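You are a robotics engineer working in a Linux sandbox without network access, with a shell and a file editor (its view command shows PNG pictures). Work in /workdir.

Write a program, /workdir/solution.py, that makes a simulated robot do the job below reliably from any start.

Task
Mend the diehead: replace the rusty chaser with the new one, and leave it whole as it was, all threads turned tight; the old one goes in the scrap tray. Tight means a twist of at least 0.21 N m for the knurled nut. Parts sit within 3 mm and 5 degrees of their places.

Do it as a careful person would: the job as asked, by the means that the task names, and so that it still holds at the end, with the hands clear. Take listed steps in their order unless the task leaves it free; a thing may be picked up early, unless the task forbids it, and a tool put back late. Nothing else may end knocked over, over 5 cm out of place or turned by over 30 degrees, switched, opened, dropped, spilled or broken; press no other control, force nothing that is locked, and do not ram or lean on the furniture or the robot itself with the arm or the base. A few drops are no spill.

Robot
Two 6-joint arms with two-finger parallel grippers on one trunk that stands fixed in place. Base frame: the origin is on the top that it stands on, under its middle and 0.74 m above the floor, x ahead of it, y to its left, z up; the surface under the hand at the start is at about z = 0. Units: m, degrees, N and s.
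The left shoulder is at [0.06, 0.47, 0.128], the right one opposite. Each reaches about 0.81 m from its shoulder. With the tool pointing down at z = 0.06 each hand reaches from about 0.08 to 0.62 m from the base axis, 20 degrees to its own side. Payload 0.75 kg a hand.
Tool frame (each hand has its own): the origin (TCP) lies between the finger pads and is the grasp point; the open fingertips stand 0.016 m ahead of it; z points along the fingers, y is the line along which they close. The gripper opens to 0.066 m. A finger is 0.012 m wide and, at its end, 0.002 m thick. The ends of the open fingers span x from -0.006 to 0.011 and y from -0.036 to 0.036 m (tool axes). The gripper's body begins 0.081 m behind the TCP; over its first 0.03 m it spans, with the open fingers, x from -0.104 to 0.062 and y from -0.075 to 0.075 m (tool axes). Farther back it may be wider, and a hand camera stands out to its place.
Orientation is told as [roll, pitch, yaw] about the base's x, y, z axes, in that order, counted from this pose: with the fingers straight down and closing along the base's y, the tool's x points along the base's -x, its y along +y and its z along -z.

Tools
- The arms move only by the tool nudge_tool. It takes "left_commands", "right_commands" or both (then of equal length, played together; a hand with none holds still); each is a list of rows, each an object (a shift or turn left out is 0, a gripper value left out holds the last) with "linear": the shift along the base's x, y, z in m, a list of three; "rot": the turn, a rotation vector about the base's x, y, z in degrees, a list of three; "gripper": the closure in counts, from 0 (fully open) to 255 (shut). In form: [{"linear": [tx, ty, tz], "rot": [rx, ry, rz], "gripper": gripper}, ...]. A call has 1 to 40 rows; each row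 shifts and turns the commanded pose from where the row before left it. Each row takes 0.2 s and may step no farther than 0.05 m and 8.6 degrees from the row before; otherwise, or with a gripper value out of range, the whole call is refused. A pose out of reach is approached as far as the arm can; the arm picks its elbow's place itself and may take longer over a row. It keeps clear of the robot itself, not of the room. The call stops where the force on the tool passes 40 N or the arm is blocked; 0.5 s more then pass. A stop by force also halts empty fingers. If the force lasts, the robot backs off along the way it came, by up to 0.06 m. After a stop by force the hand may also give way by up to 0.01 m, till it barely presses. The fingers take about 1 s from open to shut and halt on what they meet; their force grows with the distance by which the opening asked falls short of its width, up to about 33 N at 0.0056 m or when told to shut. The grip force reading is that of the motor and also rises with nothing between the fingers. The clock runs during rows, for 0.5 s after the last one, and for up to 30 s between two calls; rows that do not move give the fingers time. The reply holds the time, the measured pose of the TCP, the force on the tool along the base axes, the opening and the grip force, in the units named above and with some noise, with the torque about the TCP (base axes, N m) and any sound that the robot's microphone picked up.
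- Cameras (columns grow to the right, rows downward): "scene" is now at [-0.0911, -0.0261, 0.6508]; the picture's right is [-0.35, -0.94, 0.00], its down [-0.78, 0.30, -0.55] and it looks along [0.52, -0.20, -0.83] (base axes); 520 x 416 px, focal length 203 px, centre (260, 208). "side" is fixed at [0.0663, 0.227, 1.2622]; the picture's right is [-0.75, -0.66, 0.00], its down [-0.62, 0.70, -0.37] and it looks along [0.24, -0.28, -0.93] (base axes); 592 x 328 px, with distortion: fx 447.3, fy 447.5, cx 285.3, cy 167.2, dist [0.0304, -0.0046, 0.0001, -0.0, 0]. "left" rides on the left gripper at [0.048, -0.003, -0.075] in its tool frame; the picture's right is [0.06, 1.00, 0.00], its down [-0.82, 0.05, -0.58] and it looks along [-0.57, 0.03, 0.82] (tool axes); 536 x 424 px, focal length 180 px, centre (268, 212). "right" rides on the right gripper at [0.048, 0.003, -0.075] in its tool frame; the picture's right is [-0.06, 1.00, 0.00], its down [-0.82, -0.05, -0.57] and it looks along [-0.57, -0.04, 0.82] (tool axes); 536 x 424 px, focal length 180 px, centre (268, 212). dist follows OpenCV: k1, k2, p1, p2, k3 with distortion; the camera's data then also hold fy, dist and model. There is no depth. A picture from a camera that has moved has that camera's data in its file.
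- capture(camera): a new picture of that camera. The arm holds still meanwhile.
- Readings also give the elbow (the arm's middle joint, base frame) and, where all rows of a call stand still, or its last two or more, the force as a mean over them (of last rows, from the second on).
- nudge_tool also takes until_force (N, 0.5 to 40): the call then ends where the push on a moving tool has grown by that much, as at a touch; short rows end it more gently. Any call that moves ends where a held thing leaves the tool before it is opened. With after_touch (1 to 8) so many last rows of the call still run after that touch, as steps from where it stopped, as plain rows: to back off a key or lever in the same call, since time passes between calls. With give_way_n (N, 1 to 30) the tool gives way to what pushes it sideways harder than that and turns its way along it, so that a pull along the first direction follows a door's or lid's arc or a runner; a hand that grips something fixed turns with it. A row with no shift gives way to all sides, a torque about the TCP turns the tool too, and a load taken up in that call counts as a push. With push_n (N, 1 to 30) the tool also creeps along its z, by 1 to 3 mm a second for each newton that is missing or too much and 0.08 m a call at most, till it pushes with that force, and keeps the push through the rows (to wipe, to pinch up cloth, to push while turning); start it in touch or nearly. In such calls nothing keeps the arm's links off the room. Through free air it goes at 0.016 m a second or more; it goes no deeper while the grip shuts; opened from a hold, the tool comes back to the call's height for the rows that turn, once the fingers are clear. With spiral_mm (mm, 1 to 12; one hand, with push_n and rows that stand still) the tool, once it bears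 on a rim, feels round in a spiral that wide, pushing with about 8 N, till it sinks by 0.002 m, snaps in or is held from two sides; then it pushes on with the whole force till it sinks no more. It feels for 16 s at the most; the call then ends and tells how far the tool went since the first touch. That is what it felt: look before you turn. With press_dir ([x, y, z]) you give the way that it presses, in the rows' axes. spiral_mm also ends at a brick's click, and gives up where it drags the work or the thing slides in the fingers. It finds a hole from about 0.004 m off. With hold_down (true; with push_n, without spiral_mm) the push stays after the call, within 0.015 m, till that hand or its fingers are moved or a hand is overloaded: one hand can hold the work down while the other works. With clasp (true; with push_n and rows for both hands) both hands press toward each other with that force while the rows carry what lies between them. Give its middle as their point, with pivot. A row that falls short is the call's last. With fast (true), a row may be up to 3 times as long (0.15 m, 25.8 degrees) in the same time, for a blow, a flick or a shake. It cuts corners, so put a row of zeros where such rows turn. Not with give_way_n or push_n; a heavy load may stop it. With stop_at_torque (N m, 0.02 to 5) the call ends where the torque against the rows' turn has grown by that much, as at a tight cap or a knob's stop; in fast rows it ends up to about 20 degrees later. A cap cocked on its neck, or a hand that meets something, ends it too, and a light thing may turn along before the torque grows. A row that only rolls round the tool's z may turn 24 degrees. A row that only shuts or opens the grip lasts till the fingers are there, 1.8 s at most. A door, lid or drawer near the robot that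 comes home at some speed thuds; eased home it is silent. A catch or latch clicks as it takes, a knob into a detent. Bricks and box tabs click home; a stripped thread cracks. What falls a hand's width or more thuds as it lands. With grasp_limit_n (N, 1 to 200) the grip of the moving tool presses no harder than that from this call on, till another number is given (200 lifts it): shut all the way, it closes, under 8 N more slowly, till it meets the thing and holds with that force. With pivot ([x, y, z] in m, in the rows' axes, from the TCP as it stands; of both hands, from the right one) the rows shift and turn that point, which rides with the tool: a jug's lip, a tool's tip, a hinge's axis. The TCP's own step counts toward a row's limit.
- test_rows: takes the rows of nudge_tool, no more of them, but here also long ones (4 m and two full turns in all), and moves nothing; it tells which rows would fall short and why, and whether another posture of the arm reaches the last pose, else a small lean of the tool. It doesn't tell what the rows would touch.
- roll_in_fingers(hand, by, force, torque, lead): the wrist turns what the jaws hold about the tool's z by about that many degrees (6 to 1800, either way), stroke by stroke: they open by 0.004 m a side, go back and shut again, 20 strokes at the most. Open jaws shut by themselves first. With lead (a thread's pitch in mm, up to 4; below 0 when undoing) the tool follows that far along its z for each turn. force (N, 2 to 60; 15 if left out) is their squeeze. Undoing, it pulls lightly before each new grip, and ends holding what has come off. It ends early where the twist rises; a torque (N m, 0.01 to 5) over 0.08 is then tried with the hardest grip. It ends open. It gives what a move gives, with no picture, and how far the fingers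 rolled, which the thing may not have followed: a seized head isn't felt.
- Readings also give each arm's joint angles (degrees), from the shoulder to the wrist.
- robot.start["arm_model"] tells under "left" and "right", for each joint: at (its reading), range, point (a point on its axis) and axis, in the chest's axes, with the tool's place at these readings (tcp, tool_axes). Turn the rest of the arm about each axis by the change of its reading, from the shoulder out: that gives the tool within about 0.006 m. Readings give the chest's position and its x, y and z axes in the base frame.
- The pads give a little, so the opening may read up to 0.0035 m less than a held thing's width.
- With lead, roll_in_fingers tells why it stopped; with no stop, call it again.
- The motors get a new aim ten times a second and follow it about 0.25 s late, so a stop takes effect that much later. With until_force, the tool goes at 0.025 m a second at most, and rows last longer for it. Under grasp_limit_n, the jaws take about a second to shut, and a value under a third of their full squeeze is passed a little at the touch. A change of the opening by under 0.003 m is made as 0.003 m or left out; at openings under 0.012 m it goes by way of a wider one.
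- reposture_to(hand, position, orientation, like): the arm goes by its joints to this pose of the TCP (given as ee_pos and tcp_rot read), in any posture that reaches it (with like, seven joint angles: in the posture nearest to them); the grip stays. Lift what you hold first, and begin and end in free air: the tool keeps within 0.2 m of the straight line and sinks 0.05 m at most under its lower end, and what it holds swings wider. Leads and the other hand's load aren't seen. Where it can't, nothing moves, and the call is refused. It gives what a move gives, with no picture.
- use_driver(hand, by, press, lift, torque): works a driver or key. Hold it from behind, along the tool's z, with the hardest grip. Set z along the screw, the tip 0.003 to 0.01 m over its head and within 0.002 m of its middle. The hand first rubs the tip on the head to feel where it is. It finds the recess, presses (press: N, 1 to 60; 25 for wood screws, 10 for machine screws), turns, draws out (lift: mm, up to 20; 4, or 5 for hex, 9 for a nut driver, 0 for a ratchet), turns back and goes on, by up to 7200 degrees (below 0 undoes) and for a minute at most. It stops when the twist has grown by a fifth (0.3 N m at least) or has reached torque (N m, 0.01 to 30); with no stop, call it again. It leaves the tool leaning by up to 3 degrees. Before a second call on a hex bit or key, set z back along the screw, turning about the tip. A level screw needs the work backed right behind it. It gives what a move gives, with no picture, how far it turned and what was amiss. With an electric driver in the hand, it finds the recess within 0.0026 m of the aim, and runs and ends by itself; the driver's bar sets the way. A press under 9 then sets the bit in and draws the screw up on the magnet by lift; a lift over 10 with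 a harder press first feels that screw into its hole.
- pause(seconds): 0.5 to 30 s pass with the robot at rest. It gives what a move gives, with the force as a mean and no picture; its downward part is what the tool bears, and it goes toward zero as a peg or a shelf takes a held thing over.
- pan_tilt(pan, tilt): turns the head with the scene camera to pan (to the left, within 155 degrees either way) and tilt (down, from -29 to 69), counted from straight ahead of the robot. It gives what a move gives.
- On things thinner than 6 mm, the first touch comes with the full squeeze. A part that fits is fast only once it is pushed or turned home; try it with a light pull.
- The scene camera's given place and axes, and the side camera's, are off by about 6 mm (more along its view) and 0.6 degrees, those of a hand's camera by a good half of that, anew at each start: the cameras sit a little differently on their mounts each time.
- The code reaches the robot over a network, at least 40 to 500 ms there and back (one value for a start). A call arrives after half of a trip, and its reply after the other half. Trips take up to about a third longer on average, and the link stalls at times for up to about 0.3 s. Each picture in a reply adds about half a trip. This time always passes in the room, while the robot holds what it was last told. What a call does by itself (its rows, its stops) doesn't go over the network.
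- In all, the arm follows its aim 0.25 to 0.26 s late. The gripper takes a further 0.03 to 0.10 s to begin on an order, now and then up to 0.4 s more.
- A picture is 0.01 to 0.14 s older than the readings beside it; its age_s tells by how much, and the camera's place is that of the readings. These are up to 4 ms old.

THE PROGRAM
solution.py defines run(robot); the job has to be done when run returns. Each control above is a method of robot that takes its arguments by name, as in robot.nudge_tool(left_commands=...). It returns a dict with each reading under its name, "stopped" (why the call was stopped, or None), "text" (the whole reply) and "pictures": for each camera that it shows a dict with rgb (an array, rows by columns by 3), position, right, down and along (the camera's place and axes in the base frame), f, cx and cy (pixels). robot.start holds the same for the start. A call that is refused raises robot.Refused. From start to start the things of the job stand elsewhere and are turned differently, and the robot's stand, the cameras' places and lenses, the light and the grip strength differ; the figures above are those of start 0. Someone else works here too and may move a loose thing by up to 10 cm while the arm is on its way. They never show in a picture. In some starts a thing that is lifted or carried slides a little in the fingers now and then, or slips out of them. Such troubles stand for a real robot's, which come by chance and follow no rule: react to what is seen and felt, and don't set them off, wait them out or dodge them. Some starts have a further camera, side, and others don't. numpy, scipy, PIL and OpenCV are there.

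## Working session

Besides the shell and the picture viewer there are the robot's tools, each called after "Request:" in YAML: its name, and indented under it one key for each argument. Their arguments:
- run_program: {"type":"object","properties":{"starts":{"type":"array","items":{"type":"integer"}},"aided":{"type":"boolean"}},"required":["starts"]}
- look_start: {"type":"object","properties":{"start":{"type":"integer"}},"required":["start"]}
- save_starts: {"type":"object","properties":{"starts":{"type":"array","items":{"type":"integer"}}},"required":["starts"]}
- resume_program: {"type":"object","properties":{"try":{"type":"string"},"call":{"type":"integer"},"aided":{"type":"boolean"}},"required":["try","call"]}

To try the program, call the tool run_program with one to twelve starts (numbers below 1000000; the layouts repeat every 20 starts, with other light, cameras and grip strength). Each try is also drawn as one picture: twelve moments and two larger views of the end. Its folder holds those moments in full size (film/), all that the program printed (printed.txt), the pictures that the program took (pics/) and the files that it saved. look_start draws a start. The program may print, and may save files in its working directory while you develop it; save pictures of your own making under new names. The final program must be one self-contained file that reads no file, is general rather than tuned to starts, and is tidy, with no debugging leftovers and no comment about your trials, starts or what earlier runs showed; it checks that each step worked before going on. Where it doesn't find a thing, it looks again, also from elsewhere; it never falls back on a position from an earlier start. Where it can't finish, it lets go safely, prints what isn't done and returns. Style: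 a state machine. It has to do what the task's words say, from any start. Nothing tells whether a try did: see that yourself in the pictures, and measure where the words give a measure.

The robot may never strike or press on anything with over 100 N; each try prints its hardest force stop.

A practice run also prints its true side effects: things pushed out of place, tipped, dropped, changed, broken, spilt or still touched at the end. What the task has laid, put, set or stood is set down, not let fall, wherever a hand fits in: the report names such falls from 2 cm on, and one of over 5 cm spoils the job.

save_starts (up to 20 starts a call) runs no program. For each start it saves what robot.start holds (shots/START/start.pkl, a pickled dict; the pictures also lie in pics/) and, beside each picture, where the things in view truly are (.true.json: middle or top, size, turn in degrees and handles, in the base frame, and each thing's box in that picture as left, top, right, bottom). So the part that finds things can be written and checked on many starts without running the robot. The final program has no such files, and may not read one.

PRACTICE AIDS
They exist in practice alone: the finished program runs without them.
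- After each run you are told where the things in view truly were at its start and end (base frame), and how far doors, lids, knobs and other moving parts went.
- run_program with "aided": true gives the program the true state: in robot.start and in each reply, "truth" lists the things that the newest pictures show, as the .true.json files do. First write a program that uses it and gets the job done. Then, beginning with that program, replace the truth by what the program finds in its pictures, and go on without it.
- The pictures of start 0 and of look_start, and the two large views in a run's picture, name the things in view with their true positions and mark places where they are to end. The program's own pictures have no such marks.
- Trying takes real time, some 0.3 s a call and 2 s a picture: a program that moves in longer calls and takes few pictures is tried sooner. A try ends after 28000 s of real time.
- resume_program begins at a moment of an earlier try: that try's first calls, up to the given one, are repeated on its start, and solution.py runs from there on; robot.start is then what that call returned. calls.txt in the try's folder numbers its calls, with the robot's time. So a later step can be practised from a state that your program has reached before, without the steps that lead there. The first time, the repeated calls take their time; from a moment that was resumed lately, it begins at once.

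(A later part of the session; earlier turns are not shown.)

```bash
cd /workdir && cat src/d_bench.py | head -330
```

```text
# ---------------------------------------------------------------- looks and moves on the bench

class Bench:
    """What is known of the parts, and the looks and moves that the job is made of."""

    def __init__(self, robot):
        self.link = Link(robot)
        self.hands = [Hand(self.link, side) for side in ("left", "right")]
        self.body = Part("die head", BODY, seat=np.eye(4))
        self.cover = Part("cover", COVER, COVER_GRIPS, upright(0, 0, 0.06), 0.014)
        self.guide = Part("pipe guide", GUIDE, GUIDE_GRIPS, upright(0, 0, 0.063), 0.018)
        self.nuts = [Part(f"{side} nut", NUT, NUT_GRIPS, upright(0, y, 0.066), 0.008)
                     for side, y in (("left", 0.045), ("right", -0.045))]
        self.rusty = Part("rusty chaser", RUSTY_CHASER, CHASER_GRIPS, entry=0.016)
        self.new = Part("new chaser", CHASER, CHASER_GRIPS, entry=0.016)
        self.tray = Part("scrap tray", TRAY)
        self.studs = Part("studs and bolts", STUDS, seat=np.eye(4))
        self.chasers = [Part("chaser", CHASER, seat=slot) for slot in SLOTS]
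        self.landmarks = [self.body, self.cover, self.guide, *self.nuts]
        self.movable = [self.cover, self.guide, *self.nuts, self.rusty, self.new]
        self.first_view, self.tried = None, []

    def load(self, hand):
        return next((part for part in self.movable if part.hand is hand), None)

    def known(self):
        """The parts that are known to rest somewhere."""
        return [part for part in [self.body, self.studs, *self.chasers, self.tray, *self.movable]
                if part.pose is not None and not part.lost and not part.hand]

    def in_tray(self, part):
        return self.tray in self.known() and bool((abs(apply(inverse(self.tray.pose), part.middle)) < TRAY_ROOM).all())

    # ---- looking

    def look(self, hand, spreads=(), picture=None, reach=8):
        """Calibrate on the seated parts and measure those with a spread, also a round one that slid in the fingers."""
        picture, held = picture or hand.capture(), self.load(hand)
        spreads = {**{part: FIXED for part in self.landmarks if part.seated}, **dict(spreads)}
        if held and not hand.grips(held.grip.width):
            raise Trouble(f"the {held.name} has left the fingers")
        if held and held.shape.cylinders and not held.lost:
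            self.follow(held, picture, spreads)
        else:
            hand.study(picture, spreads, reach)
        return picture

    def follow(self, held, picture, spreads):
        """Fit a picture that shows a part in the fingers, however far it has slid down in them."""
        hand, before, fits = held.hand, held.pose, []
        state, cov = hand.state, hand.cov
        for start in [raised(before, slide) for slide in (0.0, 0.005, 0.01, 0.015)]:
            hand.state, hand.cov, held.pose = state, cov, start
            hand.study(picture, {**spreads, held: IN_HAND}, 8)
            merit = held.recognised * (held.clarity - 20 * norm(gap(held.pose, start)[:3]))
            fits.append((merit, hand.state, hand.cov, held.pose))
        merit, hand.state, hand.cov, pose = max(fits, key=lambda found: found[0])
        slide = gap(pose, before)
        held.pose = pose if merit > 0 and (norm(slide[:3]) > 0.0015 or norm(slide[3:]) > 0.03) else before

    def sight(self, hand, part, radius=0.0, picture=None):
        """Whether the hand's camera finds a part where it is thought to be, or within radius of there."""
        picture, fits = picture or hand.capture(), [(0, 0, hand.state, hand.cov, part.pose)]
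        spread, poses = ON_STUD if part.shape is NUT else FIXED, []
        if not part.seated:
            spread = ON_BENCH
            poses = picture.search(part.shape, part.pose[:2, 3], radius, part.pose[2, 3]) if radius else []
        for part.pose in [part.pose] + [part.shape.turned_like(pose, part.pose) for pose in poses]:
            self.look(hand, {part: spread}, picture)
            if part.recognised:
                fits.append((part.matched, part.shown, hand.state, hand.cov, part.pose))
            hand.state, hand.cov = fits[0][2:4]
        part.matched, part.shown, hand.state, hand.cov, part.pose = max(fits, key=lambda found: found[0])
        return part.recognised

    def expect(self, hand, part, radius=0.0):
        if not self.sight(hand, part, radius):
            part.lost, part.seated = True, False
            raise Trouble(f"the {part.name} isn't where it was")

    def sits(self, hand, part):
        """Whether a look shows a part in its seat; if it is near that, its pose is the one seen."""
        part.pose = part.seat
        self.look(hand, {part: ON_STUD if part.shape is NUT else IN_SEAT})
        part.seated = part.recognised and part.near_seat
        part.lost = not part.seated
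        error = gap(part.pose, part.seat)
        return part.seated and norm(error[:3]) < 0.002 and norm(error[3:]) < 0.05

    def check_seat(self, part):
        """Go and see whether a part is in its seat."""
        hand = self.nearest_hands(part.seat[:3, 3])[0]
        self.overlook(hand, part.seat[:3, 3], 0.15)
        return self.sits(hand, part)

    def overlook(self, hand, point, height, swing=0.0, back=0.03):
        """Bring the hand's camera to a view of a point, turned by swing from the arm's own heading."""
        facing = upright(point[0], point[1], 0, heading(point[:2] - hand.shoulder[:2]) + swing)
        self.travel(hand, hand.within_reach(facing @ pointing_down(-back, 0, height)), WIDE_OPEN)

    def views(self, point, height, back):
        """Pictures of a point from all sides."""
        hand, pictures = self.nearest_hands(point)[0], []
        for swing in SWINGS:
            self.overlook(hand, point, height, swing, back)
            pictures.append(self.look(hand))
        return pictures

    def overview(self):
        """A picture from the head."""
        picture = self.link.capture("scene")
        picture.pose = inverse(self.link.origin) @ picture.pose
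        return picture

    def nearest_hands(self, point):
        return sorted(self.hands, key=lambda hand: norm(point[:2] - hand.shoulder[:2]))

    # ---- finding what is lost

    def confirm(self, part):
        """Whether close views from two sides clearly show a loose, upright part in the same place."""
        hand, poses = self.nearest_hands(part.middle)[0], []
        for swing in (1.2, -1.2, 0.0, 0.5, -0.5):
            self.overlook(hand, part.middle, 0.15, swing)
            picture = hand.capture()
            if self.sight(hand, part, 0.03, picture) and part.clarity > 0.6 and picture.sets_off(part.shape, part.pose):
                if any(norm(gap(part.pose, pose) * (1, 1, 0, 0, 0, 0.02)) < 0.003 for pose in poses):
                    return True
                poses.append(part.pose)
        return False

    def examine(self, part, possible, last):
        """Whether close views show a part, upright or fallen, about where it is thought to be."""
        point = part.middle
        pictures = self.views(point, point[2] + 0.125, 0.055)
        for pose in Survey(part.shape, pictures, self.known()).find(point, 0.025, possible):
            spin = np.pi * (pose[:3, 0] @ last[:3, 0] < 0) if part.shape.period else heading(pose[2])
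            part.pose = pose @ upright(0, 0, 0, spin)
            if part.near_seat:
                part.pose, part.seated = upright(*part.seat[:2, 3], part.pose[2, 3], yaw_of(part.seat)), True
            elif part.stands and not self.in_tray(part):
                part.pose = upright(*part.middle[:2], 0, yaw_of(part.pose))
                confirmed = self.confirm(part)
                part.pose = part.shape.turned_like(part.pose, last)
                return confirmed
            return True
        return False

    def seek(self, part):
        """Find a part: back in its seat if it was over that, else anywhere, looking from more and more places.

        A part that may have fallen isn't sought where things of its material stood when the job began.
        """
        may_lie = part.pose is not None and part in self.movable
        last = np.eye(4) if part.pose is None else part.pose
        centre = (last @ part.shape.middle)[:3, 3]
        if part.seat is not None and norm(centre[:2] - part.seat[:2, 3]) < 0.015:
            self.check_seat(part)
            if part.seated and part.clarity > 0.7:
                return
        part.lost, part.seated, part.oriented, part.pose = True, False, False, last
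        ruled_out = [other.middle for other in self.known() if other.shape.kind == part.shape.kind and not other.seated]

        def near(points, point, radius):
            return np.linalg.norm((points - point)[..., :2], axis=-1) < radius

        def possible(points):
            before = np.mean([self.first_view.material(part.shape.kind, points * (1, 1, 0) + offset)
                              for radius in (0.006, 0.015) for offset in ring(radius, 0.012, 8)[0]], axis=0)
            fresh = (before < 0.12) | near(points, centre, 0.03) | (not may_lie)
            return fresh & ~np.any([near(points, point, 0.02) for point in ruled_out], axis=0)

        for least, point in product((0.7, 0.45), [centre, *centre + ring(0.12, 0.0, 4)[0][::-1]]):
            pictures = self.views(point, 0.19, 0.03)
            poses = Survey(part.shape, pictures, self.known()).find(point, 0.2, possible) if may_lie else []
            poses += [pose for picture in pictures for pose in picture.search(part.shape, point, 0.28, least=least)
                      if picture.sets_off(part.shape, pose)]
            for part.pose in poses:
                middle = part.middle
                if possible(middle[None, None]).all():
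                    if self.examine(part, possible, last) if may_lie else self.confirm(part):
                        return
                    ruled_out.append(middle)
            part.pose = last if may_lie else None
        raise Trouble(f"the {part.name} can't be found")

    def locate(self, part):
        """Find a lost part and stand it up if it has fallen."""
        for _ in range(6):
            part.grip = part.grips[0]
            self.seek(part)
            part.done = part is self.rusty and self.in_tray(part)
            if part.seated or part.done or (part.stands and not self.in_tray(part)):
                part.lost = False
                return
            self.stand_up(part)
        raise Trouble(f"the {part.name} can't be stood up")

    # ---- planning

    def easiest(self, part, places, leans=(0.0,)):
        """The strain, hand and tool pose (in the part's frame) that hold it most easily at all these places."""
        best = (np.inf, None, None)
        for hand, yaw, lean in product(self.hands, part.grip.yaws, leans):
            tool = part.grip.tool(yaw, lean)
            strain = 3 * abs(lean)
            for place, lift in product(places, (0.04, 0.0)):
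                strain += hand.strain(raised(place, lift) @ tool) if strain < best[0] else 0
            if strain < best[0] and all(self.clears(place @ tool, part.grip, part) for place in places):
                best = (strain, hand, tool)
        return best

    def clears(self, tool, grip, part):
        """Whether the open gripper at a tool pose keeps off the bench and off the known parts but one."""
        points = apply(tool, np.vstack([Fingers(grip.opening).bulk(), GRIPPER_BODY]))
        others = [other for other in self.known() if other is not part]
        return min(points[:, 2].min(), apart_from(others, points).min()) > 0.0005

    def clutter(self, picture, part):
        """A measure of how much of the gripper's body hangs low over what is neither mat, nor known, nor that part."""
        known = cv2.dilate(picture.relief([*self.known(), part])[0], np.ones((5, 5), np.uint8)) > 0
        unknown = np.float32((likeness("mat", picture.rgb) < 0.3) & ~known)

        def crowding(tool):
            points = apply(tool, GRIPPER_BODY)
            taken = sample(unknown, picture.project([points, points * (1, 1, 0)])).min(axis=0)
            return float(taken @ ramp(-points[:, 2], -0.14, -0.04) ** 3)
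        return crowding

    def free_spots(self, part, hands, picture):
        """Points on the mat that have room for a part and that these hands reach, best first."""
        cell = 0.004
        x, y = np.meshgrid(np.arange(-0.06, 0.5, cell), np.arange(-0.42, 0.42, cell))
        grid = apply(inverse(self.link.origin), np.dstack([x, y, 0 * x]))
        free = np.minimum(picture.material("mat", grid), picture.material("mat", grid + 0.02 * UP))
        room = cell * cv2.distanceTransform(np.uint8(cv2.blur(free, (3, 3)) > 0.5), cv2.DIST_L2, 5)

        def distance(point):
            return np.linalg.norm(grid[..., :2] - point[:2], axis=2)

        for other in self.known():
            room = np.minimum(room, distance(other.middle) - other.shape.radius) if other in self.movable else room
        needed = max(part.shape.radius + 0.012, part.grips[0].opening / 2 + 0.018)
        cost = distance(np.zeros(2)) + 0.15 * ramp(-room, -needed - 0.025, -needed) + 0.3 * ramp(-abs(y), -0.16, -0.06)
        cost[(room < needed) | (np.hypot(x, y) < 0.16)] = np.inf
        for hand in hands:
            span = distance(hand.shoulder)
            cost += np.where((span > 0.2) & (span < 0.56), 0.6 * ramp(span, 0.42, 0.56), np.inf)
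        spots = []
        while len(spots) < 20 and cost.min() < np.inf:
            spots.append(grid[np.unravel_index(cost.argmin(), cost.shape)][:2])
            cost[distance(spots[-1]) < 0.025] = np.inf
        return spots

    def spot(self, part, hands):
        """A place on the mat where the held part can be set down, and that these hands reach."""
        rot = part.place[:3, :3] if part.lost else turn(UP * yaw_of(part.place))
        for point in self.free_spots(part, hands, self.overview()):
            places = [part.shape.resting(turn(UP * yaw) @ rot, *point)
                      for yaw in np.radians([0, 45, -45, 90, -90, 135, -135, 180])]
            strains = [part.hand.strain(place @ inverse(part.pose)) + 0.01 * k for k, place in enumerate(places)]
            if min(strains) < np.inf:
                return places[np.argmin(strains)]
        raise Trouble(f"there is no free place for the {part.name}")

    def rescues(self, part, crowding):
        """The grips on a fallen part, each with its heading and a tilt to lay it down at; most upright first."""
        ways, rests = [], {sign * rest for rest in (*part.shape.rests, np.pi / 2) for sign in (1, -1)}
        for rank, grip in enumerate(part.grips[1:]):
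            for yaw, lean, ahead in product(grip.yaws, np.radians(range(-180, 180, 6)), (0.006, 0.01, 0.014)):
                tool = grip.tool(yaw, lean, ahead)
                goal = part.pose @ tool
                slant, askew = np.pi - tilt_of(goal), abs(goal[2, 1])
                if slant < 0.95 and askew < 0.3 and self.clears(goal, grip, part):
                    tried = sum(np.abs((goal - other) * (1, 1, 1, 10)).max() < 0.25 for other in self.tried)
                    cost = 0.2 * rank + slant + 3 * (askew + tried + grip.tipped) + 60 * ahead + 0.5 * crowding(goal)
                    ways += [(cost + 3 * tilt_of(grip.laid(yaw, rest)) + wrap(lean + rest) ** 2, grip, tool, yaw, rest)
                             for rest in rests if abs(wrap(lean + rest)) < 1.0]
        return [way[1:] for way in sorted(ways, key=lambda way: way[0])]

    def plan_rescue(self, part):
        """The hand, grip and tool pose to take a fallen part with, and the place to lay it down at.

        If it won't stand there yet, it is laid so that it can be taken again from nearer its top.
        """
        for hand in self.hands:
            self.retire(hand)
        picture = self.overview()
        spots = {hand: self.free_spots(part, [hand], picture) for hand in self.hands}
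        crowding = self.clutter(picture, part)

        def effort(hand, grip, goals):
            return min([np.inf] + [hand.strain(goal) for goal in goals
                                   if crowding(goal) < 0.7 and self.clears(goal, grip, part)])

        for grip, tool, yaw, rest in self.rescues(part, crowding):
            rot, lean = grip.laid(yaw, rest), 0.84 * np.sign(rest) - rest
            again = np.array([grip.tool(yaw, lean, 0.014), grip.tool(yaw + np.pi, -lean, 0.014)])
            strains = {hand: sum(hand.strain(raised(part.pose, lift) @ tool) for lift in (0, 0.05)) for hand in spots}
            for hand in sorted((hand for hand in spots if strains[hand] < np.inf), key=strains.get):
                for point in spots[hand]:
                    places = [part.shape.resting(turn(UP * spin) @ rot, *point) for spin in np.radians(ALL_ROUND)]
                    efforts = [effort(hand, grip, [place @ tool]) for place in places]
                    efforts = [first + effort(hand, grip, place @ again) if first < np.inf else first
                               for first, place in zip(efforts, places)]
                    if min(efforts) < np.inf:
                        return hand, grip, tool, places[np.argmin(efforts)]
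        raise Trouble(f"the fallen {part.name} is out of reach")

    # ---- moving

    def cross(self, hand, goal, opening=None):
        """Go to a tool pose over the top of what stands on the bench; a load is kept as low as its way allows."""
        held, way, level = self.load(hand), gap(goal, hand.pose), 0.14
        if held:
            path = held.middle[:2] + np.linspace(0, 1, 50)[:, None] * way[:2]
            top = max([STUD_TOP] + [part.middle[2] + part.shape.height / 2 for part in self.known()
                                    if np.linalg.norm(path - part.middle[:2], axis=1).min() < part.shape.radius + 0.06])
            level = top + 0.012 + np.linalg.norm(apply(held.pose, [(0, 0, 0), (0, 0, held.shape.height)]), axis=1).max()
        if min(tilt_of(goal), tilt_of(hand.pose)) < np.pi - 0.3:
            level = max(level, 0.16)
        if norm(way[:2]) > 0.015 or norm(way[3:]) > 0.3:
            if hand.pose[2, 3] < level - 0.005:
                hand.move(hand.within_reach(raised(hand.pose, level - hand.pose[2, 3])))
            if goal[2, 3] < level - 0.005:
                hand.move(hand.within_reach(raised(goal, level - goal[2, 3])), opening=opening)
        hand.move(goal, step=0.02, opening=opening)
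```

```bash
cd /workdir && cat src/d_bench.py | tail -n +331
```

```text
    def retire(self, hand):
        rest = inverse(self.link.origin) @ pointing_down(0.24, 0.36 * hand.sign, 0.24)
        if norm(hand.pose[:3, 3] - rest[:3, 3]) > 0.05:
            self.cross(hand, hand.rolled(rest, 0.0))

    def travel(self, hand, goal, opening=None):
        """Cross to a tool pose, with the other arm out of the way."""
        self.retire(next(other for other in self.hands if other is not hand))
        self.cross(hand, goal, opening)

    def come_down(self, hand, goal):
        hand.settle(raised(goal, 0.025), tolerance=0.002, height=0.004, lean=0.03)
        hand.move(goal, step=0.006)

    def reach_for(self, part, hand, tool):
        """Bring the open fingers round a part."""
        self.travel(hand, raised(part.pose @ tool, 0.035), part.grip.opening)
        self.expect(hand, part, 0.025)
        self.come_down(hand, part.pose @ tool)

    def shut_on(self, part, hand, tool):
        """Close the fingers on a part, and once more if the arm strays meanwhile."""
        for last in (False, False, True):
            if not part.lost:
                self.expect(hand, part)
            hand.settle(part.pose @ tool, tolerance=0.001)
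            hand.jaws(0.0)
            if not hand.grips(part.grip.width):
                part.lost, part.seated = True, False
                raise Trouble(f"the fingers didn't close on the {part.name}")
            if last or norm(gap(hand.pose, part.pose @ tool)[:3]) < 0.003:
                return
            hand.jaws(part.grip.opening)

    def hold(self, part, hand, tool):
        """Note that the hand has the part; the pads have centred it between them."""
        error = gap(inverse(hand.pose) @ part.pose, inverse(tool))
        part.pose, part.hand, part.seated = nudged(inverse(tool), error * (1, 0, 1, 0, 1, 0)), hand, False

    def lift(self, part, height):
        """Raise the held part straight up by that much, though the arm sags under it."""
        hand, goal = part.hand, raised(part.hand.pose, height)
        for _ in range(3):
            if hand.pose[2, 3] < goal[2, 3] - 0.005:
                hand.move(goal, step=0.004)
        self.look(hand)

    def pick_up(self, part, hand, tool):
        self.shut_on(part, hand, tool)
        self.hold(part, hand, tool)
        self.lift(part, part.entry + 0.012)

    def take(self, part, hand, tool):
        try:
            self.reach_for(part, hand, tool)
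            self.pick_up(part, hand, tool)
        except Trouble:
            part.lost = not (part.seated or part.hand)
            raise

    def let_go(self, part, pose):
        """Open the fingers on a part that now rests at pose, and rise clear of it."""
        hand = part.hand
        hand.jaws(part.grip.opening)
        part.pose, part.hand = pose, None
        hand.move(raised(hand.pose, 0.03), step=0.006)

    def set_down(self, part, place):
        hand = part.hand
        self.travel(hand, raised(place, 0.04) @ inverse(part.pose))
        self.look(hand)
        hand.move(raised(place, 0.008) @ inverse(part.pose), step=0.008)
        hand.settle(raised(place, 0.008) @ inverse(part.pose), tolerance=0.004, height=0.003, lean=0.03)
        hand.move(raised(place, -0.004) @ inverse(part.pose), step=0.002, rest=2, touching=True)
        self.let_go(part, nudged(place, gap(part.place, place) * (1, 1, 0, 0, 0, 1)))
        if not part.lost:
            self.expect(hand, part, 0.025)

    def park(self, part):
        self.set_down(part, self.spot(part, [part.hand]))

    def stand_up(self, part):
        """Take a fallen part and lay it down on the mat, as near to upright as one move allows."""
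        hand, part.grip, tool, place = self.plan_rescue(part)
        self.tried.append(part.pose @ tool)
        self.travel(hand, raised(part.pose @ tool, 0.04), part.grip.opening)
        self.look(hand)
        self.come_down(hand, part.pose @ tool)
        self.pick_up(part, hand, tool)
        self.set_down(part, place)

    def relay(self, part, onward):
        """Move a part to a free place from which the hand onward can take it."""
        for part.grip in part.grips[:2]:
            _, hand, tool = self.easiest(part, [part.pose], LEANS)
            if hand:
                self.take(part, hand, tool)
                self.set_down(part, self.spot(part, {hand, onward}))
                return
        raise Trouble(f"the {part.name} is out of reach")

    def fetch(self, part, goals):
        """Take a part so that it can be brought to one of the goals, by way of the mat if need be; tell which."""
        for _ in range(3):
            part.grip = part.grips[0]
            ways = [self.easiest(part, [part.pose, goal]) for goal in goals]
            best = int(np.argmin([way[0] + 0.1 * k for k, way in enumerate(ways)]))
            if ways[best][1]:
                self.take(part, *ways[best][1:])
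                return goals[best]
            onward = min((self.easiest(part, [goal]) for goal in goals), key=lambda way: way[0])[1]
            if onward is None:
                break
            self.relay(part, onward)
        raise Trouble(f"the {part.name} can't be brought to its place")

    # ---- fitting parts

    def present(self, part, entry, press):
        """Line the held part's foot up with the pose entry and press it down there."""
        hand = part.hand
        self.travel(hand, raised(entry, 0.014) @ inverse(part.pose))
        for _ in range(2):
            self.look(hand)
            q = hand.reachable(entry @ inverse(part.pose))
            above = hand.tool_at(q + hand.downward(q, part.pose[:3, 3], -0.004))
            hand.move(above, step=0.004)
        hand.settle(above, part.pose[:3, 3], lean=0.012)
        hand.dip(part.pose[:3, 3], part.place[2, 3] - entry[2, 3] + press)

    def insert(self, part, lead=0.0):
        """Put the held part into its seat, entering lead short of it along its x, and let it go."""
        hand, entry = part.hand, raised(part.seat @ upright(-lead, 0), part.entry)

        def entered():
            return part.place[2, 3] < entry[2, 3] - 0.0025

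        for _ in range(2):
            self.present(part, entry, 0.008)
            for radius in (0.0015, 0.003):
                if not entered():
                    hand.wiggle(part.pose[:3, 3], radius)
            if entered():
                break
        else:
            raise Trouble(f"the {part.name} doesn't go into its seat")
        for push in (2 * lead, 3 * lead, 4 * lead):
            against = part.seat @ upright(push, 0) @ inverse(part.pose)
            hand.move(raised(against, part.entry - 0.007), raised(against, -0.005), step=0.002, rest=2, touching=True)
            if part.place[2, 3] < part.seat[2, 3] + 0.0022:
                break
        if part.place[2, 3] > part.seat[2, 3] + 0.005:
            raise Trouble(f"the {part.name} doesn't go all the way down")
        self.let_go(part, part.seat)
        if not self.sits(hand, part):
            raise Trouble(f"the {part.name} doesn't sit right")

    def nut_tool(self, nut, hand, roll):
        """The tool's pose in a seated nut's frame at which the wrist stands at roll."""
        return inverse(nut.pose) @ hand.rolled(nut.pose @ nut.grip.tool(0.0), roll)

    def comes_off(self, nut):
        """Pull lightly at the held nut; tell whether it rises off its stud, else press it back."""
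        hand, foot = nut.hand, nut.pose[:3, 3]
        for pull in (0.007, 0.009, 0.011):
            hand.dip(foot, -pull)
            if nut.place[2, 3] > STUD_TOP + 0.002:
                return True
            if hand.read("contact_force")[2] < -12:
                break
        hand.dip(foot, 0.002)
        return False

    def leave_on_stud(self, nut):
        height = min(nut.place[2, 3], STUD_TOP)
        nut.hand.jaws(nut.grip.opening)
        nut.pose, nut.hand, nut.seated = upright(*nut.seat[:2, 3], height), None, True

    def wind_back(self, hand, roll):
        """Turn the open fingers round a nut till the wrist stands at roll, high enough to pass the cover's hub."""
        if hand.pose[2, 3] < OVER_HUB - 0.001:
            hand.dip(np.zeros(3), hand.pose[2, 3] - OVER_HUB)
        hand.spin(roll - hand.roll)

    def unscrew(self, nut):
        """Turn a nut off its stud, stroke by stroke, and lift it."""
        hand = self.easiest(nut, [nut.pose])[1]
        if hand is None:
            raise Trouble(f"the {nut.name} is out of reach")
        tool = self.nut_tool(nut, hand, STROKE / 2)
        self.reach_for(nut, hand, tool)
        for _ in range(14):
            self.shut_on(nut, hand, tool)
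            nearly_off = nut.pose[2, 3] > STUD_TOP - 0.002
            self.hold(nut, hand, tool)
            hand.spin(-STROKE)
            if (nearly_off or nut.place[2, 3] > STUD_TOP) and self.comes_off(nut):
                self.lift(nut, 0.012)
                return
            self.leave_on_stud(nut)
            self.wind_back(hand, STROKE / 2)
        raise Trouble(f"the {nut.name} doesn't come off")

    def start_thread(self, nut):
        """Set the held nut on its stud and turn it till a light pull doesn't lift it."""
        hand = nut.hand
        for _ in range(3):
            tool = hand.rolled(raised(nut.seat, nut.entry) @ inverse(nut.pose), -STROKE / 2)
            self.present(nut, upright(*nut.seat[:2, 3], STUD_TOP, yaw_of(tool @ nut.pose)), 0.004)
            hand.spin(STROKE, stop_at_torque=0.15)
            if not self.comes_off(nut):
                self.leave_on_stud(nut)
                return hand
        raise Trouble(f"the {nut.name} doesn't catch its thread")

    def screw_down(self, nut, hand):
        """Turn a started nut down in strokes, then in small steps till the twist is high or has long been firm."""
        tight, firm = False, 0
        for _ in range(14):
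            self.wind_back(hand, -STROKE / 2)
            self.shut_on(nut, hand, self.nut_tool(nut, hand, -STROKE / 2))
            snug = hand.spin(STROKE, rest=3, stop_at_torque=0.15)
            for _ in range(60):
                if snug and not tight and hand.roll < STROKE / 2:
                    hand.spin(0.06, rest=3)
                    firm += hand.twist >= FIRM_TWIST
                    tight = hand.twist >= HIGH_TWIST or firm >= 16
            twist = hand.twist
            hand.jaws(nut.grip.opening)
            if tight:
                print(f"The {nut.name} is tight at {twist:.2f} N m.")
                hand.move(raised(hand.pose, 0.03), step=0.006)
                return
        raise Trouble(f"the {nut.name} doesn't get tight")
```

```bash
cd /workdir && cat src/e_job.py src/b2_shapes.py src/b3_search.py
```

```text
# ---------------------------------------------------------------- the job

class Job(Bench):
    """The state machine. Each state does one step, unless that is done already, and names the next."""

    def find_die_head(self):
        for hand in self.hands:
            self.retire(hand)
        for pan in (0, 20, -20):
            self.link.call("pan_tilt", pan=pan, tilt=60)
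            picture = self.link.capture("scene")
            for cover in picture.search(COVER, (0.3, 0.0), 0.3, self.cover.seat[2, 3], 0.003):
                origins = [upright(*cover[:2, 3], 0, yaw) for yaw in np.radians(np.arange(-90, 90))]
                scores = [picture.fitness(BODY, origin, 0.005)
                          + sum(picture.fitness(NUT, origin @ nut.seat, 0.005) for nut in self.nuts) / 4
                          for origin in origins]
                if max(scores) > 0.5:
                    self.link.origin = origins[np.argmax(scores)]
                    self.first_view = self.overview()
                    self.first_view.covered = self.first_view.silhouette(DIE_HEAD_HULL) > 0
                    return "calibrate"
        raise Trouble("the die head can't be seen")

    def calibrate(self):
        for hand in self.hands:
            hand.forget()
            self.overlook(hand, np.zeros(3), 0.2)
            picture = hand.capture()
            for cover in picture.search(COVER, (0, 0), 0.07, self.cover.seat[2, 3])[:1]:
                hand.align(picture, self.cover.seat[:3, 3], cover[:3, 3])
            self.look(hand, picture=picture, reach=16)
            for height, swing in ((0.17, 1.6), (0.15, -1.6), (0.17, 0.0)):
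                self.overlook(hand, np.zeros(3), height, swing)
                self.look(hand, reach=12)
            if not (self.cover.recognised and self.body.recognised):
                raise Trouble(f"the {hand.side} camera doesn't recognise the die head")
        self.new.lost = self.tray.lost = True
        return "remove_guide"

    def take_off(self, part):
        if part.seated:
            self.fetch(part, [part.pose])
            self.park(part)

    def remove_guide(self):
        self.take_off(self.guide)
        return "remove_nuts"

    def remove_nuts(self):
        for nut in self.nuts:
            if nut.seated:
                self.unscrew(nut)
                self.park(nut)
        return "remove_cover"

    def remove_cover(self):
        self.take_off(self.cover)
        return "find_rusty_chaser"

    def find_rusty_chaser(self):
        for hand, swing in product(self.nearest_hands(np.zeros(3)), SWINGS):
            self.overlook(hand, np.zeros(3), 0.14, swing)
            picture = self.look(hand)
            rust = [picture.material("rust", apply(slot, RUSTY_CHASER.borders(0.003)[:1])).mean() for slot in SLOTS]
            if max(rust) > sorted(rust)[-2] + 0.3:
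                self.rusty.pose = self.rusty.seat = self.new.seat = self.chasers.pop(np.argmax(rust)).seat
                self.rusty.seated = True
                return "scrap_rusty_chaser"
        raise Trouble("no chaser looks rusty")

    def scrap_rusty_chaser(self):
        if not self.rusty.done:
            tray = self.tray.pose
            goal = self.fetch(self.rusty, [tray @ upright(x, y, TRAY_FLOOR, yaw) for x, y in TRAY_PLACES
                                           for yaw in (0, np.pi / 2)])
            hand = self.rusty.hand
            self.travel(hand, hand.within_reach(raised(goal, 0.08) @ inverse(self.rusty.pose)))
            self.expect(hand, self.tray, 0.03)
            self.set_down(self.rusty, self.tray.pose @ inverse(tray) @ goal)
            self.rusty.done = True
        return "find_teeth"

    def greyness(self, end):
        """How grey (1) rather than green (0) the new chaser's -x end looks if it stands at the pose end.

        The plain end mirrors the mat, the teeth mirror the room. An end that is out of sight gives 0.5.
        """
        views = [(hand, end @ upright(0, 0, 0, swing) @ pointing_down(-0.045, 0, 0.105))
                 for swing in (0.0, 0.5, -0.5) for hand in self.nearest_hands(end[:3, 3])]
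        for hand, view in views:
            if hand.strain(view) < np.inf:
                self.travel(hand, view, WIDE_OPEN)
                before = self.new.pose
                self.expect(hand, self.new, 0.02)
                y, z = np.meshgrid(np.linspace(-0.004, 0.004, 9), np.linspace(0.01, 0.026, 12))
                face = apply(self.new.pose @ inverse(before) @ end, np.dstack([np.full_like(y, -0.018), y, z]))
                picture = hand.capture()
                red, green, _ = sample(picture.rgb, picture.project(face)).mean(axis=(0, 1))
                return float(ramp(red / (green + 1), 0.68, 0.92))
        return 0.5

    def find_teeth(self):
        for _ in range(3):
            if self.new.oriented or self.new.seated:
                return "fit_new_chaser"
            grey = [self.greyness(self.new.pose @ upright(0, 0, 0, yaw)) for yaw in (0, np.pi)]
            if max(grey) - min(grey) > 0.3:
                self.new.pose = self.new.pose @ upright(0, 0, 0, np.pi * np.argmax(grey))
                self.new.oriented = True
            else:
                self.relay(self.new, self.nearest_hands(self.new.seat[:3, 3])[0])
        raise Trouble("the new chaser's teeth can't be made out")

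    def refit(self, part, lead=0.0):
        """Put a part into its seat, unless a look shows it there."""
        if not (part.seated and self.check_seat(part)):
            if part.lost:
                raise Trouble(f"the {part.name} isn't in its seat")
            self.take_off(part)
            self.fetch(part, [part.seat])
            self.insert(part, lead)
        part.done = True

    def fit_new_chaser(self):
        if not self.new.done:
            if not self.new.oriented:
                self.take_off(self.new)
                return "find_teeth"
            self.refit(self.new, lead=0.0015)
        return "fit_cover"

    def fit_cover(self):
        if not self.cover.done:
            self.refit(self.cover)
        return "fit_nuts"

    def fit_nuts(self):
        for nut in self.nuts:
            if nut.done:
                continue
            if nut.seated:
                self.unscrew(nut)
            else:
                self.fetch(nut, [nut.seat @ upright(0, 0, 0, yaw) for yaw in (0, np.pi)])
            hand = self.start_thread(nut)
            self.screw_down(nut, hand)
            if not self.sits(hand, nut):
                raise Trouble(f"the {nut.name} is tight before it is down")
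            nut.done = True
        return "fit_guide"

    def fit_guide(self):
        self.refit(self.guide)
        return "inspect"

    def inspect(self):
        """Look once more at all that is in sight, and go back for what isn't right."""
        for part in [self.guide, *self.nuts]:
            part.done = self.check_seat(part) or self.check_seat(part)
        hand = self.nearest_hands(self.tray.middle)[0]
        self.overlook(hand, self.tray.middle, 0.15)
        self.expect(hand, self.tray, 0.03)
        if not (self.sight(hand, self.rusty, 0.03) or self.confirm(self.rusty)):
            self.rusty.done = False
            self.locate(self.rusty)
        return "withdraw" if all(part.done for part in self.movable) else "scrap_rusty_chaser"

    def withdraw(self):
        for hand in self.hands:
            self.retire(hand)
        return "finished"

    def free_hands(self):
        """Set down what a hand still holds after a trouble, or note that it is lost."""
        for hand in self.hands:
            held = self.load(hand)
            if held and not hand.grips(held.grip.width):
                held.pose, held.hand, held.lost = held.place, None, True
                hand.jaws(held.grip.opening)
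            elif held in self.nuts and held.near_seat:
                self.leave_on_stud(held)
            elif held:
                hand.move(raised(hand.pose, 0.025), step=0.005)
                self.park(held)
            elif hand.read("gripper_force") > 5:
                hand.jaws(hand.read("width") + 0.014)

    def give_up(self):
        """Lower what is still held till it touches, let go, withdraw, and tell what isn't done."""
        for hand in self.hands:
            with suppress(Trouble):
                held = self.load(hand)
                if held:
                    hand.move(raised(hand.pose, -held.place[2, 3]), step=0.004, touching=True, until_force=15)
                hand.jaws(WIDE_OPEN)
                self.retire(hand)
        for part in self.movable:
            if not part.done:
                goal = "in the scrap tray" if part is self.rusty else "fitted to the mended die head"
                print(f"Not done: the {part.name} isn't {goal}.")

    def work(self, state):
        """Run the states; before each, free the hands and find what is lost."""
        attempts = Counter()
        while state != "finished":
            attempts[state] += 1
            if attempts[state] > 10:
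                self.give_up()
                return
            try:
                self.free_hands()
                for part in [self.tray, *self.movable]:
                    if part.lost:
                        self.locate(part)
                state = getattr(self, state)()
            except (Trouble, np.linalg.LinAlgError) as trouble:
                print(f"{state}: {trouble}")
        print("Done: the new chaser is in, the die head is whole and the rusty chaser is in the scrap tray.")


def run(robot):
    Job(robot).work("find_die_head")


class Grip:
    """How a part is held: its width there, the opening to come with, the height held and the tool's headings.

    The headings are about the part's z, or about its y if the grip is tipped a quarter turn.
    """

    def __init__(self, width, opening, height, offset, yaws, tipped=0.0):
        self.width, self.opening, self.offset, self.yaws = width, opening, offset, np.radians(yaws)
        self.tipped, self.held = tipped, frame(turn((tipped, 0, 0)), height * UP)

    def tool(self, yaw, lean=0.0, ahead=0.01):
        """The tool's pose in the part's frame, leaning about the held point, which lies ahead of the TCP."""
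        leaning = self.held @ pointing_down(0, 0, 0, yaw) @ frame(turn((0, lean, 0)))
        return leaning @ frame(None, (-self.offset, 0, -ahead))

    def laid(self, yaw, rest):
        """The part's rotation when the fingers close along y and have swung it by rest about that line."""
        return turn((0, rest, 0)) @ turn(-yaw * UP) @ self.held[:3, :3].T


class Part:
    """A shape at a pose: in the die head's frame or, while a hand holds it, in the tool's.

    The first of its grips is the usual one; the others are for when it has fallen over.
    It starts to enter its seat at the height entry above it.
    """

    def __init__(self, name, shape, grips=(None,), seat=None, entry=0.0):
        self.name, self.shape, self.grips, self.grip = name, shape, grips, grips[0]
        self.seat, self.pose, self.seated, self.entry = seat, seat, seat is not None, entry
        self.hand = None
        self.lost = self.oriented = self.done = False
        self.shown = self.matched = 0

    @property
    def place(self):
        """Its pose in the die head's frame, held or not."""
        return self.hand.pose @ self.pose if self.hand else self.pose

    @property
    def middle(self):
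        return (self.place @ self.shape.middle)[:3, 3]

    @property
    def stands(self):
        """Whether it stands upright on the bench."""
        return np.abs(apply(self.pose, self.shape.points) - self.shape.points)[:, 2].max() < 0.004

    @property
    def near_seat(self):
        """Whether it is on its way straight into its seat, or in it."""
        return (self.seat is not None and tilt_of(self.place) < 0.12
                and norm(gap(self.place, self.seat)[:2]) < 0.004
                and -0.004 < self.place[2, 3] - self.seat[2, 3] < self.entry + 0.002)

    @property
    def clarity(self):
        """The share of its outline in sight that was found in the last picture."""
        return self.matched / max(self.shown, 1)

    @property
    def recognised(self):
        return self.clarity > 0.45 and self.matched > 0.2 * len(self.shape.points)


def chaser_shape(kind, side_depth, end_depth):
    points, normals = oblong(0.018, 0.007, 0.03, 0.001)
    return Shape(kind, np.pi, [(points, normals, np.where(normals[:, 0] == 0, side_depth, end_depth))],
                 boxes=[((-0.008, -0.007, 0), (0.018, 0.007, 0.03)), ((-0.018, -0.007, 0.005), (0, 0.007, 0.03))],
                 rests=(0, 90, 180))


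# A chaser's x axis points out of the die head, so its teeth are on its -x end.
SLOTS = [upright(0, 0, 0, np.radians(yaw)) @ upright(0.034, 0, 0.03) for yaw in (45, 135, 225, 315)]
STUD_TOP = 0.074

CHASER, RUSTY_CHASER = chaser_shape("steel", 0.0, np.nan), chaser_shape("rust", 0.03, 0.03)
BODY = Shape("blue", np.pi / 2, [(*oblong(0.0718, 0.0718, 0.0093, 0.005), 0.0093)],
             boxes=[((-0.0718, -0.0718, 0), (0.0718, 0.0718, 0.0093))], cylinders=[(0, 0, 0.057, 0.009, 0.046)],
             bore=0.021, slots=[(CHASER, slot) for slot in SLOTS])
STUDS = Shape("steel", np.pi, [(*ring(0.09, 0.0, 4), 0.0)],
              cylinders=[(0, y, 0.004, 0.046, STUD_TOP) for y in (0.045, -0.045)]
              + [(x, y, 0.008, 0.009, 0.016) for x, y in product((0.058, -0.058), repeat=2)])
COVER = Shape("red", np.pi, [(*ring(0.0581, 0.0051, 100), 0.0042), (*hole(0.0045, 0.0055, 16, 0, 0.045), 0.005),
                             (*hole(0.0045, 0.0055, 16, 0, -0.045), 0.005)],
              cylinders=[(0, 0, 0.058, 0.0, 0.0055), (0, 0, 0.026, 0.0, 0.021)], bore=0.021)
GUIDE = Shape("brass", 0, [(*ring(0.025, 0.0277, 50), 0.0), (*hole(0.017, 0.0277, 36), 0.0)],
              cylinders=[(0, 0, 0.025, 0.018, 0.028), (0, 0, 0.02, 0.0, 0.028)], bore=0.017, rests=(0, 75, 180))
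NUT = Shape("steel", 0, [(*ring(0.015, 0.04, 40), 0.0)],
            cylinders=[(0, 0, 0.0148, 0.027, 0.04), (0, 0, 0.008, 0.0, 0.04)],
            slots=[(STUDS, upright(0, -0.045, -0.066))], rests=(0, 76, 180))
TRAY = Shape("yellow", np.pi, [(*oblong(0.065, 0.05, 0.03, 0.005), 0.0)],
             boxes=[((x - 0.0015, -0.05, 0), (x + 0.0015, 0.05, 0.03)) for x in (0.0635, -0.0635)]
             + [((-0.065, y - 0.0015, 0), (0.065, y + 0.0015, 0.03)) for y in (0.0485, -0.0485)]
             + [((-0.065, -0.05, 0), (0.065, 0.05, 0.004))])
DIE_HEAD_HULL = np.vstack([ring(0.105, 0.0, 24)[0], ring(0.07, 0.11, 24)[0]])
GRIPPER_BODY = np.array(list(product(np.linspace(-0.11, 0.068, 16), np.linspace(-0.08, 0.08, 15), (-0.075, -0.11))))

WIDE_OPEN = 0.066
ALL_ROUND = range(0, 360, 30)
COVER_GRIPS = [Grip(0.052, WIDE_OPEN, 0.015, 0.001, (90, -90)), Grip(0.052, WIDE_OPEN, 0.015, 0.003, ALL_ROUND)]
GUIDE_GRIPS = [Grip(0.05, WIDE_OPEN, 0.026, 0.001, (90, -90)), Grip(0.05, WIDE_OPEN, 0.022, 0.003, ALL_ROUND),
               Grip(0.04, 0.06, 0.007, 0.003, ALL_ROUND)]
NUT_GRIPS = [Grip(0.03, 0.048, 0.026, 0.0, ALL_ROUND), Grip(0.03, 0.046, 0.0335, 0.003, ALL_ROUND),
             Grip(0.016, 0.032, 0.012, 0.003, ALL_ROUND), Grip(0.016, 0.024, 0.009, 0.008, ALL_ROUND),
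             Grip(0.016, 0.024, 0.009, -0.002, ALL_ROUND)]
CHASER_GRIPS = [Grip(0.014, 0.026, 0.025, 0.003, (180, 0)), Grip(0.014, 0.028, 0.018, 0.003, (180, 0)),
                Grip(0.036, 0.052, 0.018, 0.003, (90, -90)), Grip(0.03, 0.046, 0.015, 0.003, (180, 0), np.pi / 2)]

LEANS = (0.0, 0.12, -0.12, 0.24, -0.24, 0.36, -0.36, 0.5, -0.5)
SWINGS = (0.0, 1.2, 2.4, -1.2, -2.4)
STROKE = 5.0
OVER_HUB = 0.106
TRAY_FLOOR = 0.004
TRAY_ROOM = (0.06, 0.045, 0.028)
TRAY_PLACES = ((0, 0), (0.025, 0.012), (-0.025, 0.012), (0.025, -0.012), (-0.025, -0.012))

# Twists in N m: what a nut needs, and readings that leave room for the wrist's friction and for noise.
TIGHT = 0.21
FIRM_TWIST, HIGH_TWIST = 1.5 * TIGHT, 2 * TIGHT

# How far a part may be from where it is thought to be: shifts, then turns.
FIXED = np.zeros(6)
ON_BENCH = np.array([0.005, 0.005, 0.0, 0.0, 0.0, 0.1])
ON_STUD = np.array([0.0, 0.0, 0.003, 0.0, 0.0, 0.0])
IN_SEAT = np.array([0.0005, 0.0005, 0.003, 0.03, 0.03, 0.02])
IN_HAND = np.array([0.0006, 0.0003, 0.003, 0.005, 0.06, 0.01])


# ---------------------------------------------------------------- finding parts in pictures

def apart_from(parts, points):
    """How far each point lies from the nearest of the parts."""
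    distances = [part.shape.distance(apply(inverse(part.pose), points)) for part in parts]
    return np.min([np.ones(points.shape[:-1]), *distances], axis=0)


class Survey:
    """Pictures from several sides, in which a fallen part is sought in any pose that the known parts leave it."""

    def __init__(self, shape, pictures, known):
        self.shape, self.known = shape, known
        self.views = [(picture, picture.clues(shape, known)) for picture in pictures]
        points, self.normals = shape.skin(2400)
        self.points = points - shape.middle[:3, 3]
        self.random = np.random.default_rng(0)
        self.sights = Rotation.from_quat(self.random.normal(size=(600, 4))).apply(UP)
        steps = shape.radius * np.linspace(0.1, 1.3, 16)[:, None, None] ** 2
        self.exposed = np.array([shape.distance(points + 0.0005 * self.normals + steps * sight).min(axis=0) > 0
                                 for sight in self.sights])

    def spots(self, centre, radius, possible):
        """Possible points where the pictures agree on a patch of the shape's material, best first."""
        steps = np.arange(-radius, radius, 0.005)
        floor = np.dstack([*np.meshgrid(centre[0] + steps, centre[1] + steps), np.zeros((len(steps),) * 2)])
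        levels = np.arange(0.01, 0.12, 0.006)
        grid = np.vstack([floor + level * UP for level in levels])
        score = np.zeros(grid.shape[:2])
        for picture, clues in self.views:
            blurred = cv2.GaussianBlur(clues[..., 0], (0, 0), 0.12 * picture.span(self.shape))
            score += np.clip(sample(blurred + 0.5 * (clues[..., 0] != 0), picture.project(grid)), -0.2, 0.9)
        room = np.minimum(apart_from(self.known, grid), grid[..., 2])
        score *= (room > 0) & (room < self.shape.height) & np.tile(possible(floor), (len(levels), 1))
        spots = []
        while len(spots) < 6 and score.max() > 0.8:
            spots.append(grid[np.unravel_index(score.argmax(), score.shape)])
            score[np.linalg.norm(grid - spots[-1], axis=-1) < self.shape.radius + 0.02] = 0
        return spots

    def evidence(self, rots, points, spot, stride):
        """For each pose, the mean clue over the pixels that should show its material, and their share.

        Bright metal is sure to show its own colour only where it mirrors what is above it, rust where it faces up.
        """
        total, area = np.zeros(len(rots)), np.zeros(len(rots))
        normals, exposed = self.normals[::stride], self.exposed[:, ::stride]
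        rise = rots[:, 2] @ normals.T
        for picture, clues in self.views:
            eye = picture.pose[:3, 3]
            sight = (eye - spot) / norm(eye - spot)
            facing = np.maximum(sight @ rots @ normals.T, 0)
            weight = facing * exposed[np.argmax(sight @ rots @ self.sights.T, axis=1)]
            weight *= (0.2 / (eye[2] - points[..., 2])) ** 2
            seen, hidden_below = np.moveaxis(sample(clues, picture.project(points)), -1, 0)
            seen = seen * (points[..., 2] > hidden_below - 0.003)
            if self.shape.kind != "red":
                lit = rise if self.shape.kind == "rust" else 2 * facing * rise - sight[2]
                weight *= np.maximum(ramp(lit, 0.1, 0.5), np.where(seen > 0, 0.7, 0.25))
            total += (weight * seen).mean(axis=1) / len(self.views)
            area += (weight * (seen != 0)).mean(axis=1) / len(self.views)
        return total, area

    def unrest(self, rots, points, near):
        """How far each pose is from one at rest: sunk into something, afloat, unsupported or off balance."""
        apart, lowered = (apart_from(near, points - drop * UP).min(axis=1) for drop in (0.0, 0.004))
        floor = points[..., 2].min(axis=1)
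        clear = np.minimum(apart, floor)
        support = clear - np.minimum(lowered, floor - 0.004)
        askew = np.abs(tilt_of(rots)[:, None] - self.shape.rests).min(axis=1)
        if self.shape.boxes:
            askew = np.linalg.norm(np.sort(np.abs(rots[:, 2]))[:, :2], axis=1)
        return 60 * np.abs(clear) + 0.2 * ramp(-support, -0.0015, 0.0) + 0.5 * askew * ramp(apart, 0.002, 0.005)

    def refine(self, spot):
        """The resting pose near a spot that explains most of the clues, its score, and how well they fill it.

        Random poses are bred for a while, the best of each band of tilt among themselves:
        each is kept, turned over about its three axes, and jolted ten times. In the later
        rounds fewer poses are judged by more points.
        """
        near = [part for part in self.known if norm(part.pose[:2, 3] - spot[:2]) < part.shape.radius + 0.09]
        rots = Rotation.from_quat(self.random.normal(size=(3000, 4))).as_matrix()
        seen = self.random.choice(self.points, len(rots)) * self.random.uniform(size=(len(rots), 1))
        middles = spot - np.einsum("nij,nj->ni", rots, seen)
        for size in np.geomspace(1, 0.06, 26):
            stride = 8 if size > 0.22 else 1
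            points = self.points[::stride] @ rots.transpose(0, 2, 1) + middles[:, None]
            total, area = self.evidence(rots, points, spot, stride)
            astray = ramp(np.linalg.norm((middles - spot)[:, :2], axis=1) - self.shape.radius, 0.01, 0.03)
            score = total / 0.2 - astray - (1.1 - size) * self.unrest(rots, points[:, ::1 + 2 // stride], near)
            order = np.argsort(-score)
            pose = frame(rots[order[0]], middles[order[0]]) @ inverse(self.shape.middle)
            fill = total[order[0]] / (area[order[0]] + 0.006)
            bands = np.digitize(tilt_of(rots[order]), np.radians([25, 60, 115, 160]))
            best = np.concatenate([order[bands == band][:stride] for band in range(5)])
            brood, child = np.tile(best, 14), np.repeat(np.arange(14), len(best))[:, None]
            jolt = size * self.random.normal(size=(len(brood), 6)) * (child > 3)
            flip = np.where((child < 3) & (child != np.arange(3)), -1, 1)
            rots = Rotation.from_rotvec(0.3 * jolt[:, :3]).as_matrix() @ rots[brood] * flip[:, None]
            middles = middles[brood] + 0.005 * jolt[:, 3:]
        return pose, score.max(), fill

    def stands_out(self, pose, fill):
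        """Whether most pictures show it against a plain ground or, if it is well filled, against known parts."""
        return np.mean([picture.sets_off(self.shape, pose, (clues[..., 1] > 0) & (fill > 0.4))
                        for picture, clues in self.views]) > 0.5

    def find(self, centre, radius, possible):
        """The poses in which the pictures show the shape over possible points near centre, best first."""
        found = sorted((self.refine(spot) for spot in self.spots(centre, radius, possible)), key=lambda fit: -fit[1])
        return [pose for pose, score, fill in found if score > 0.06 and fill > 0.2 and self.stands_out(pose, fill)]
```

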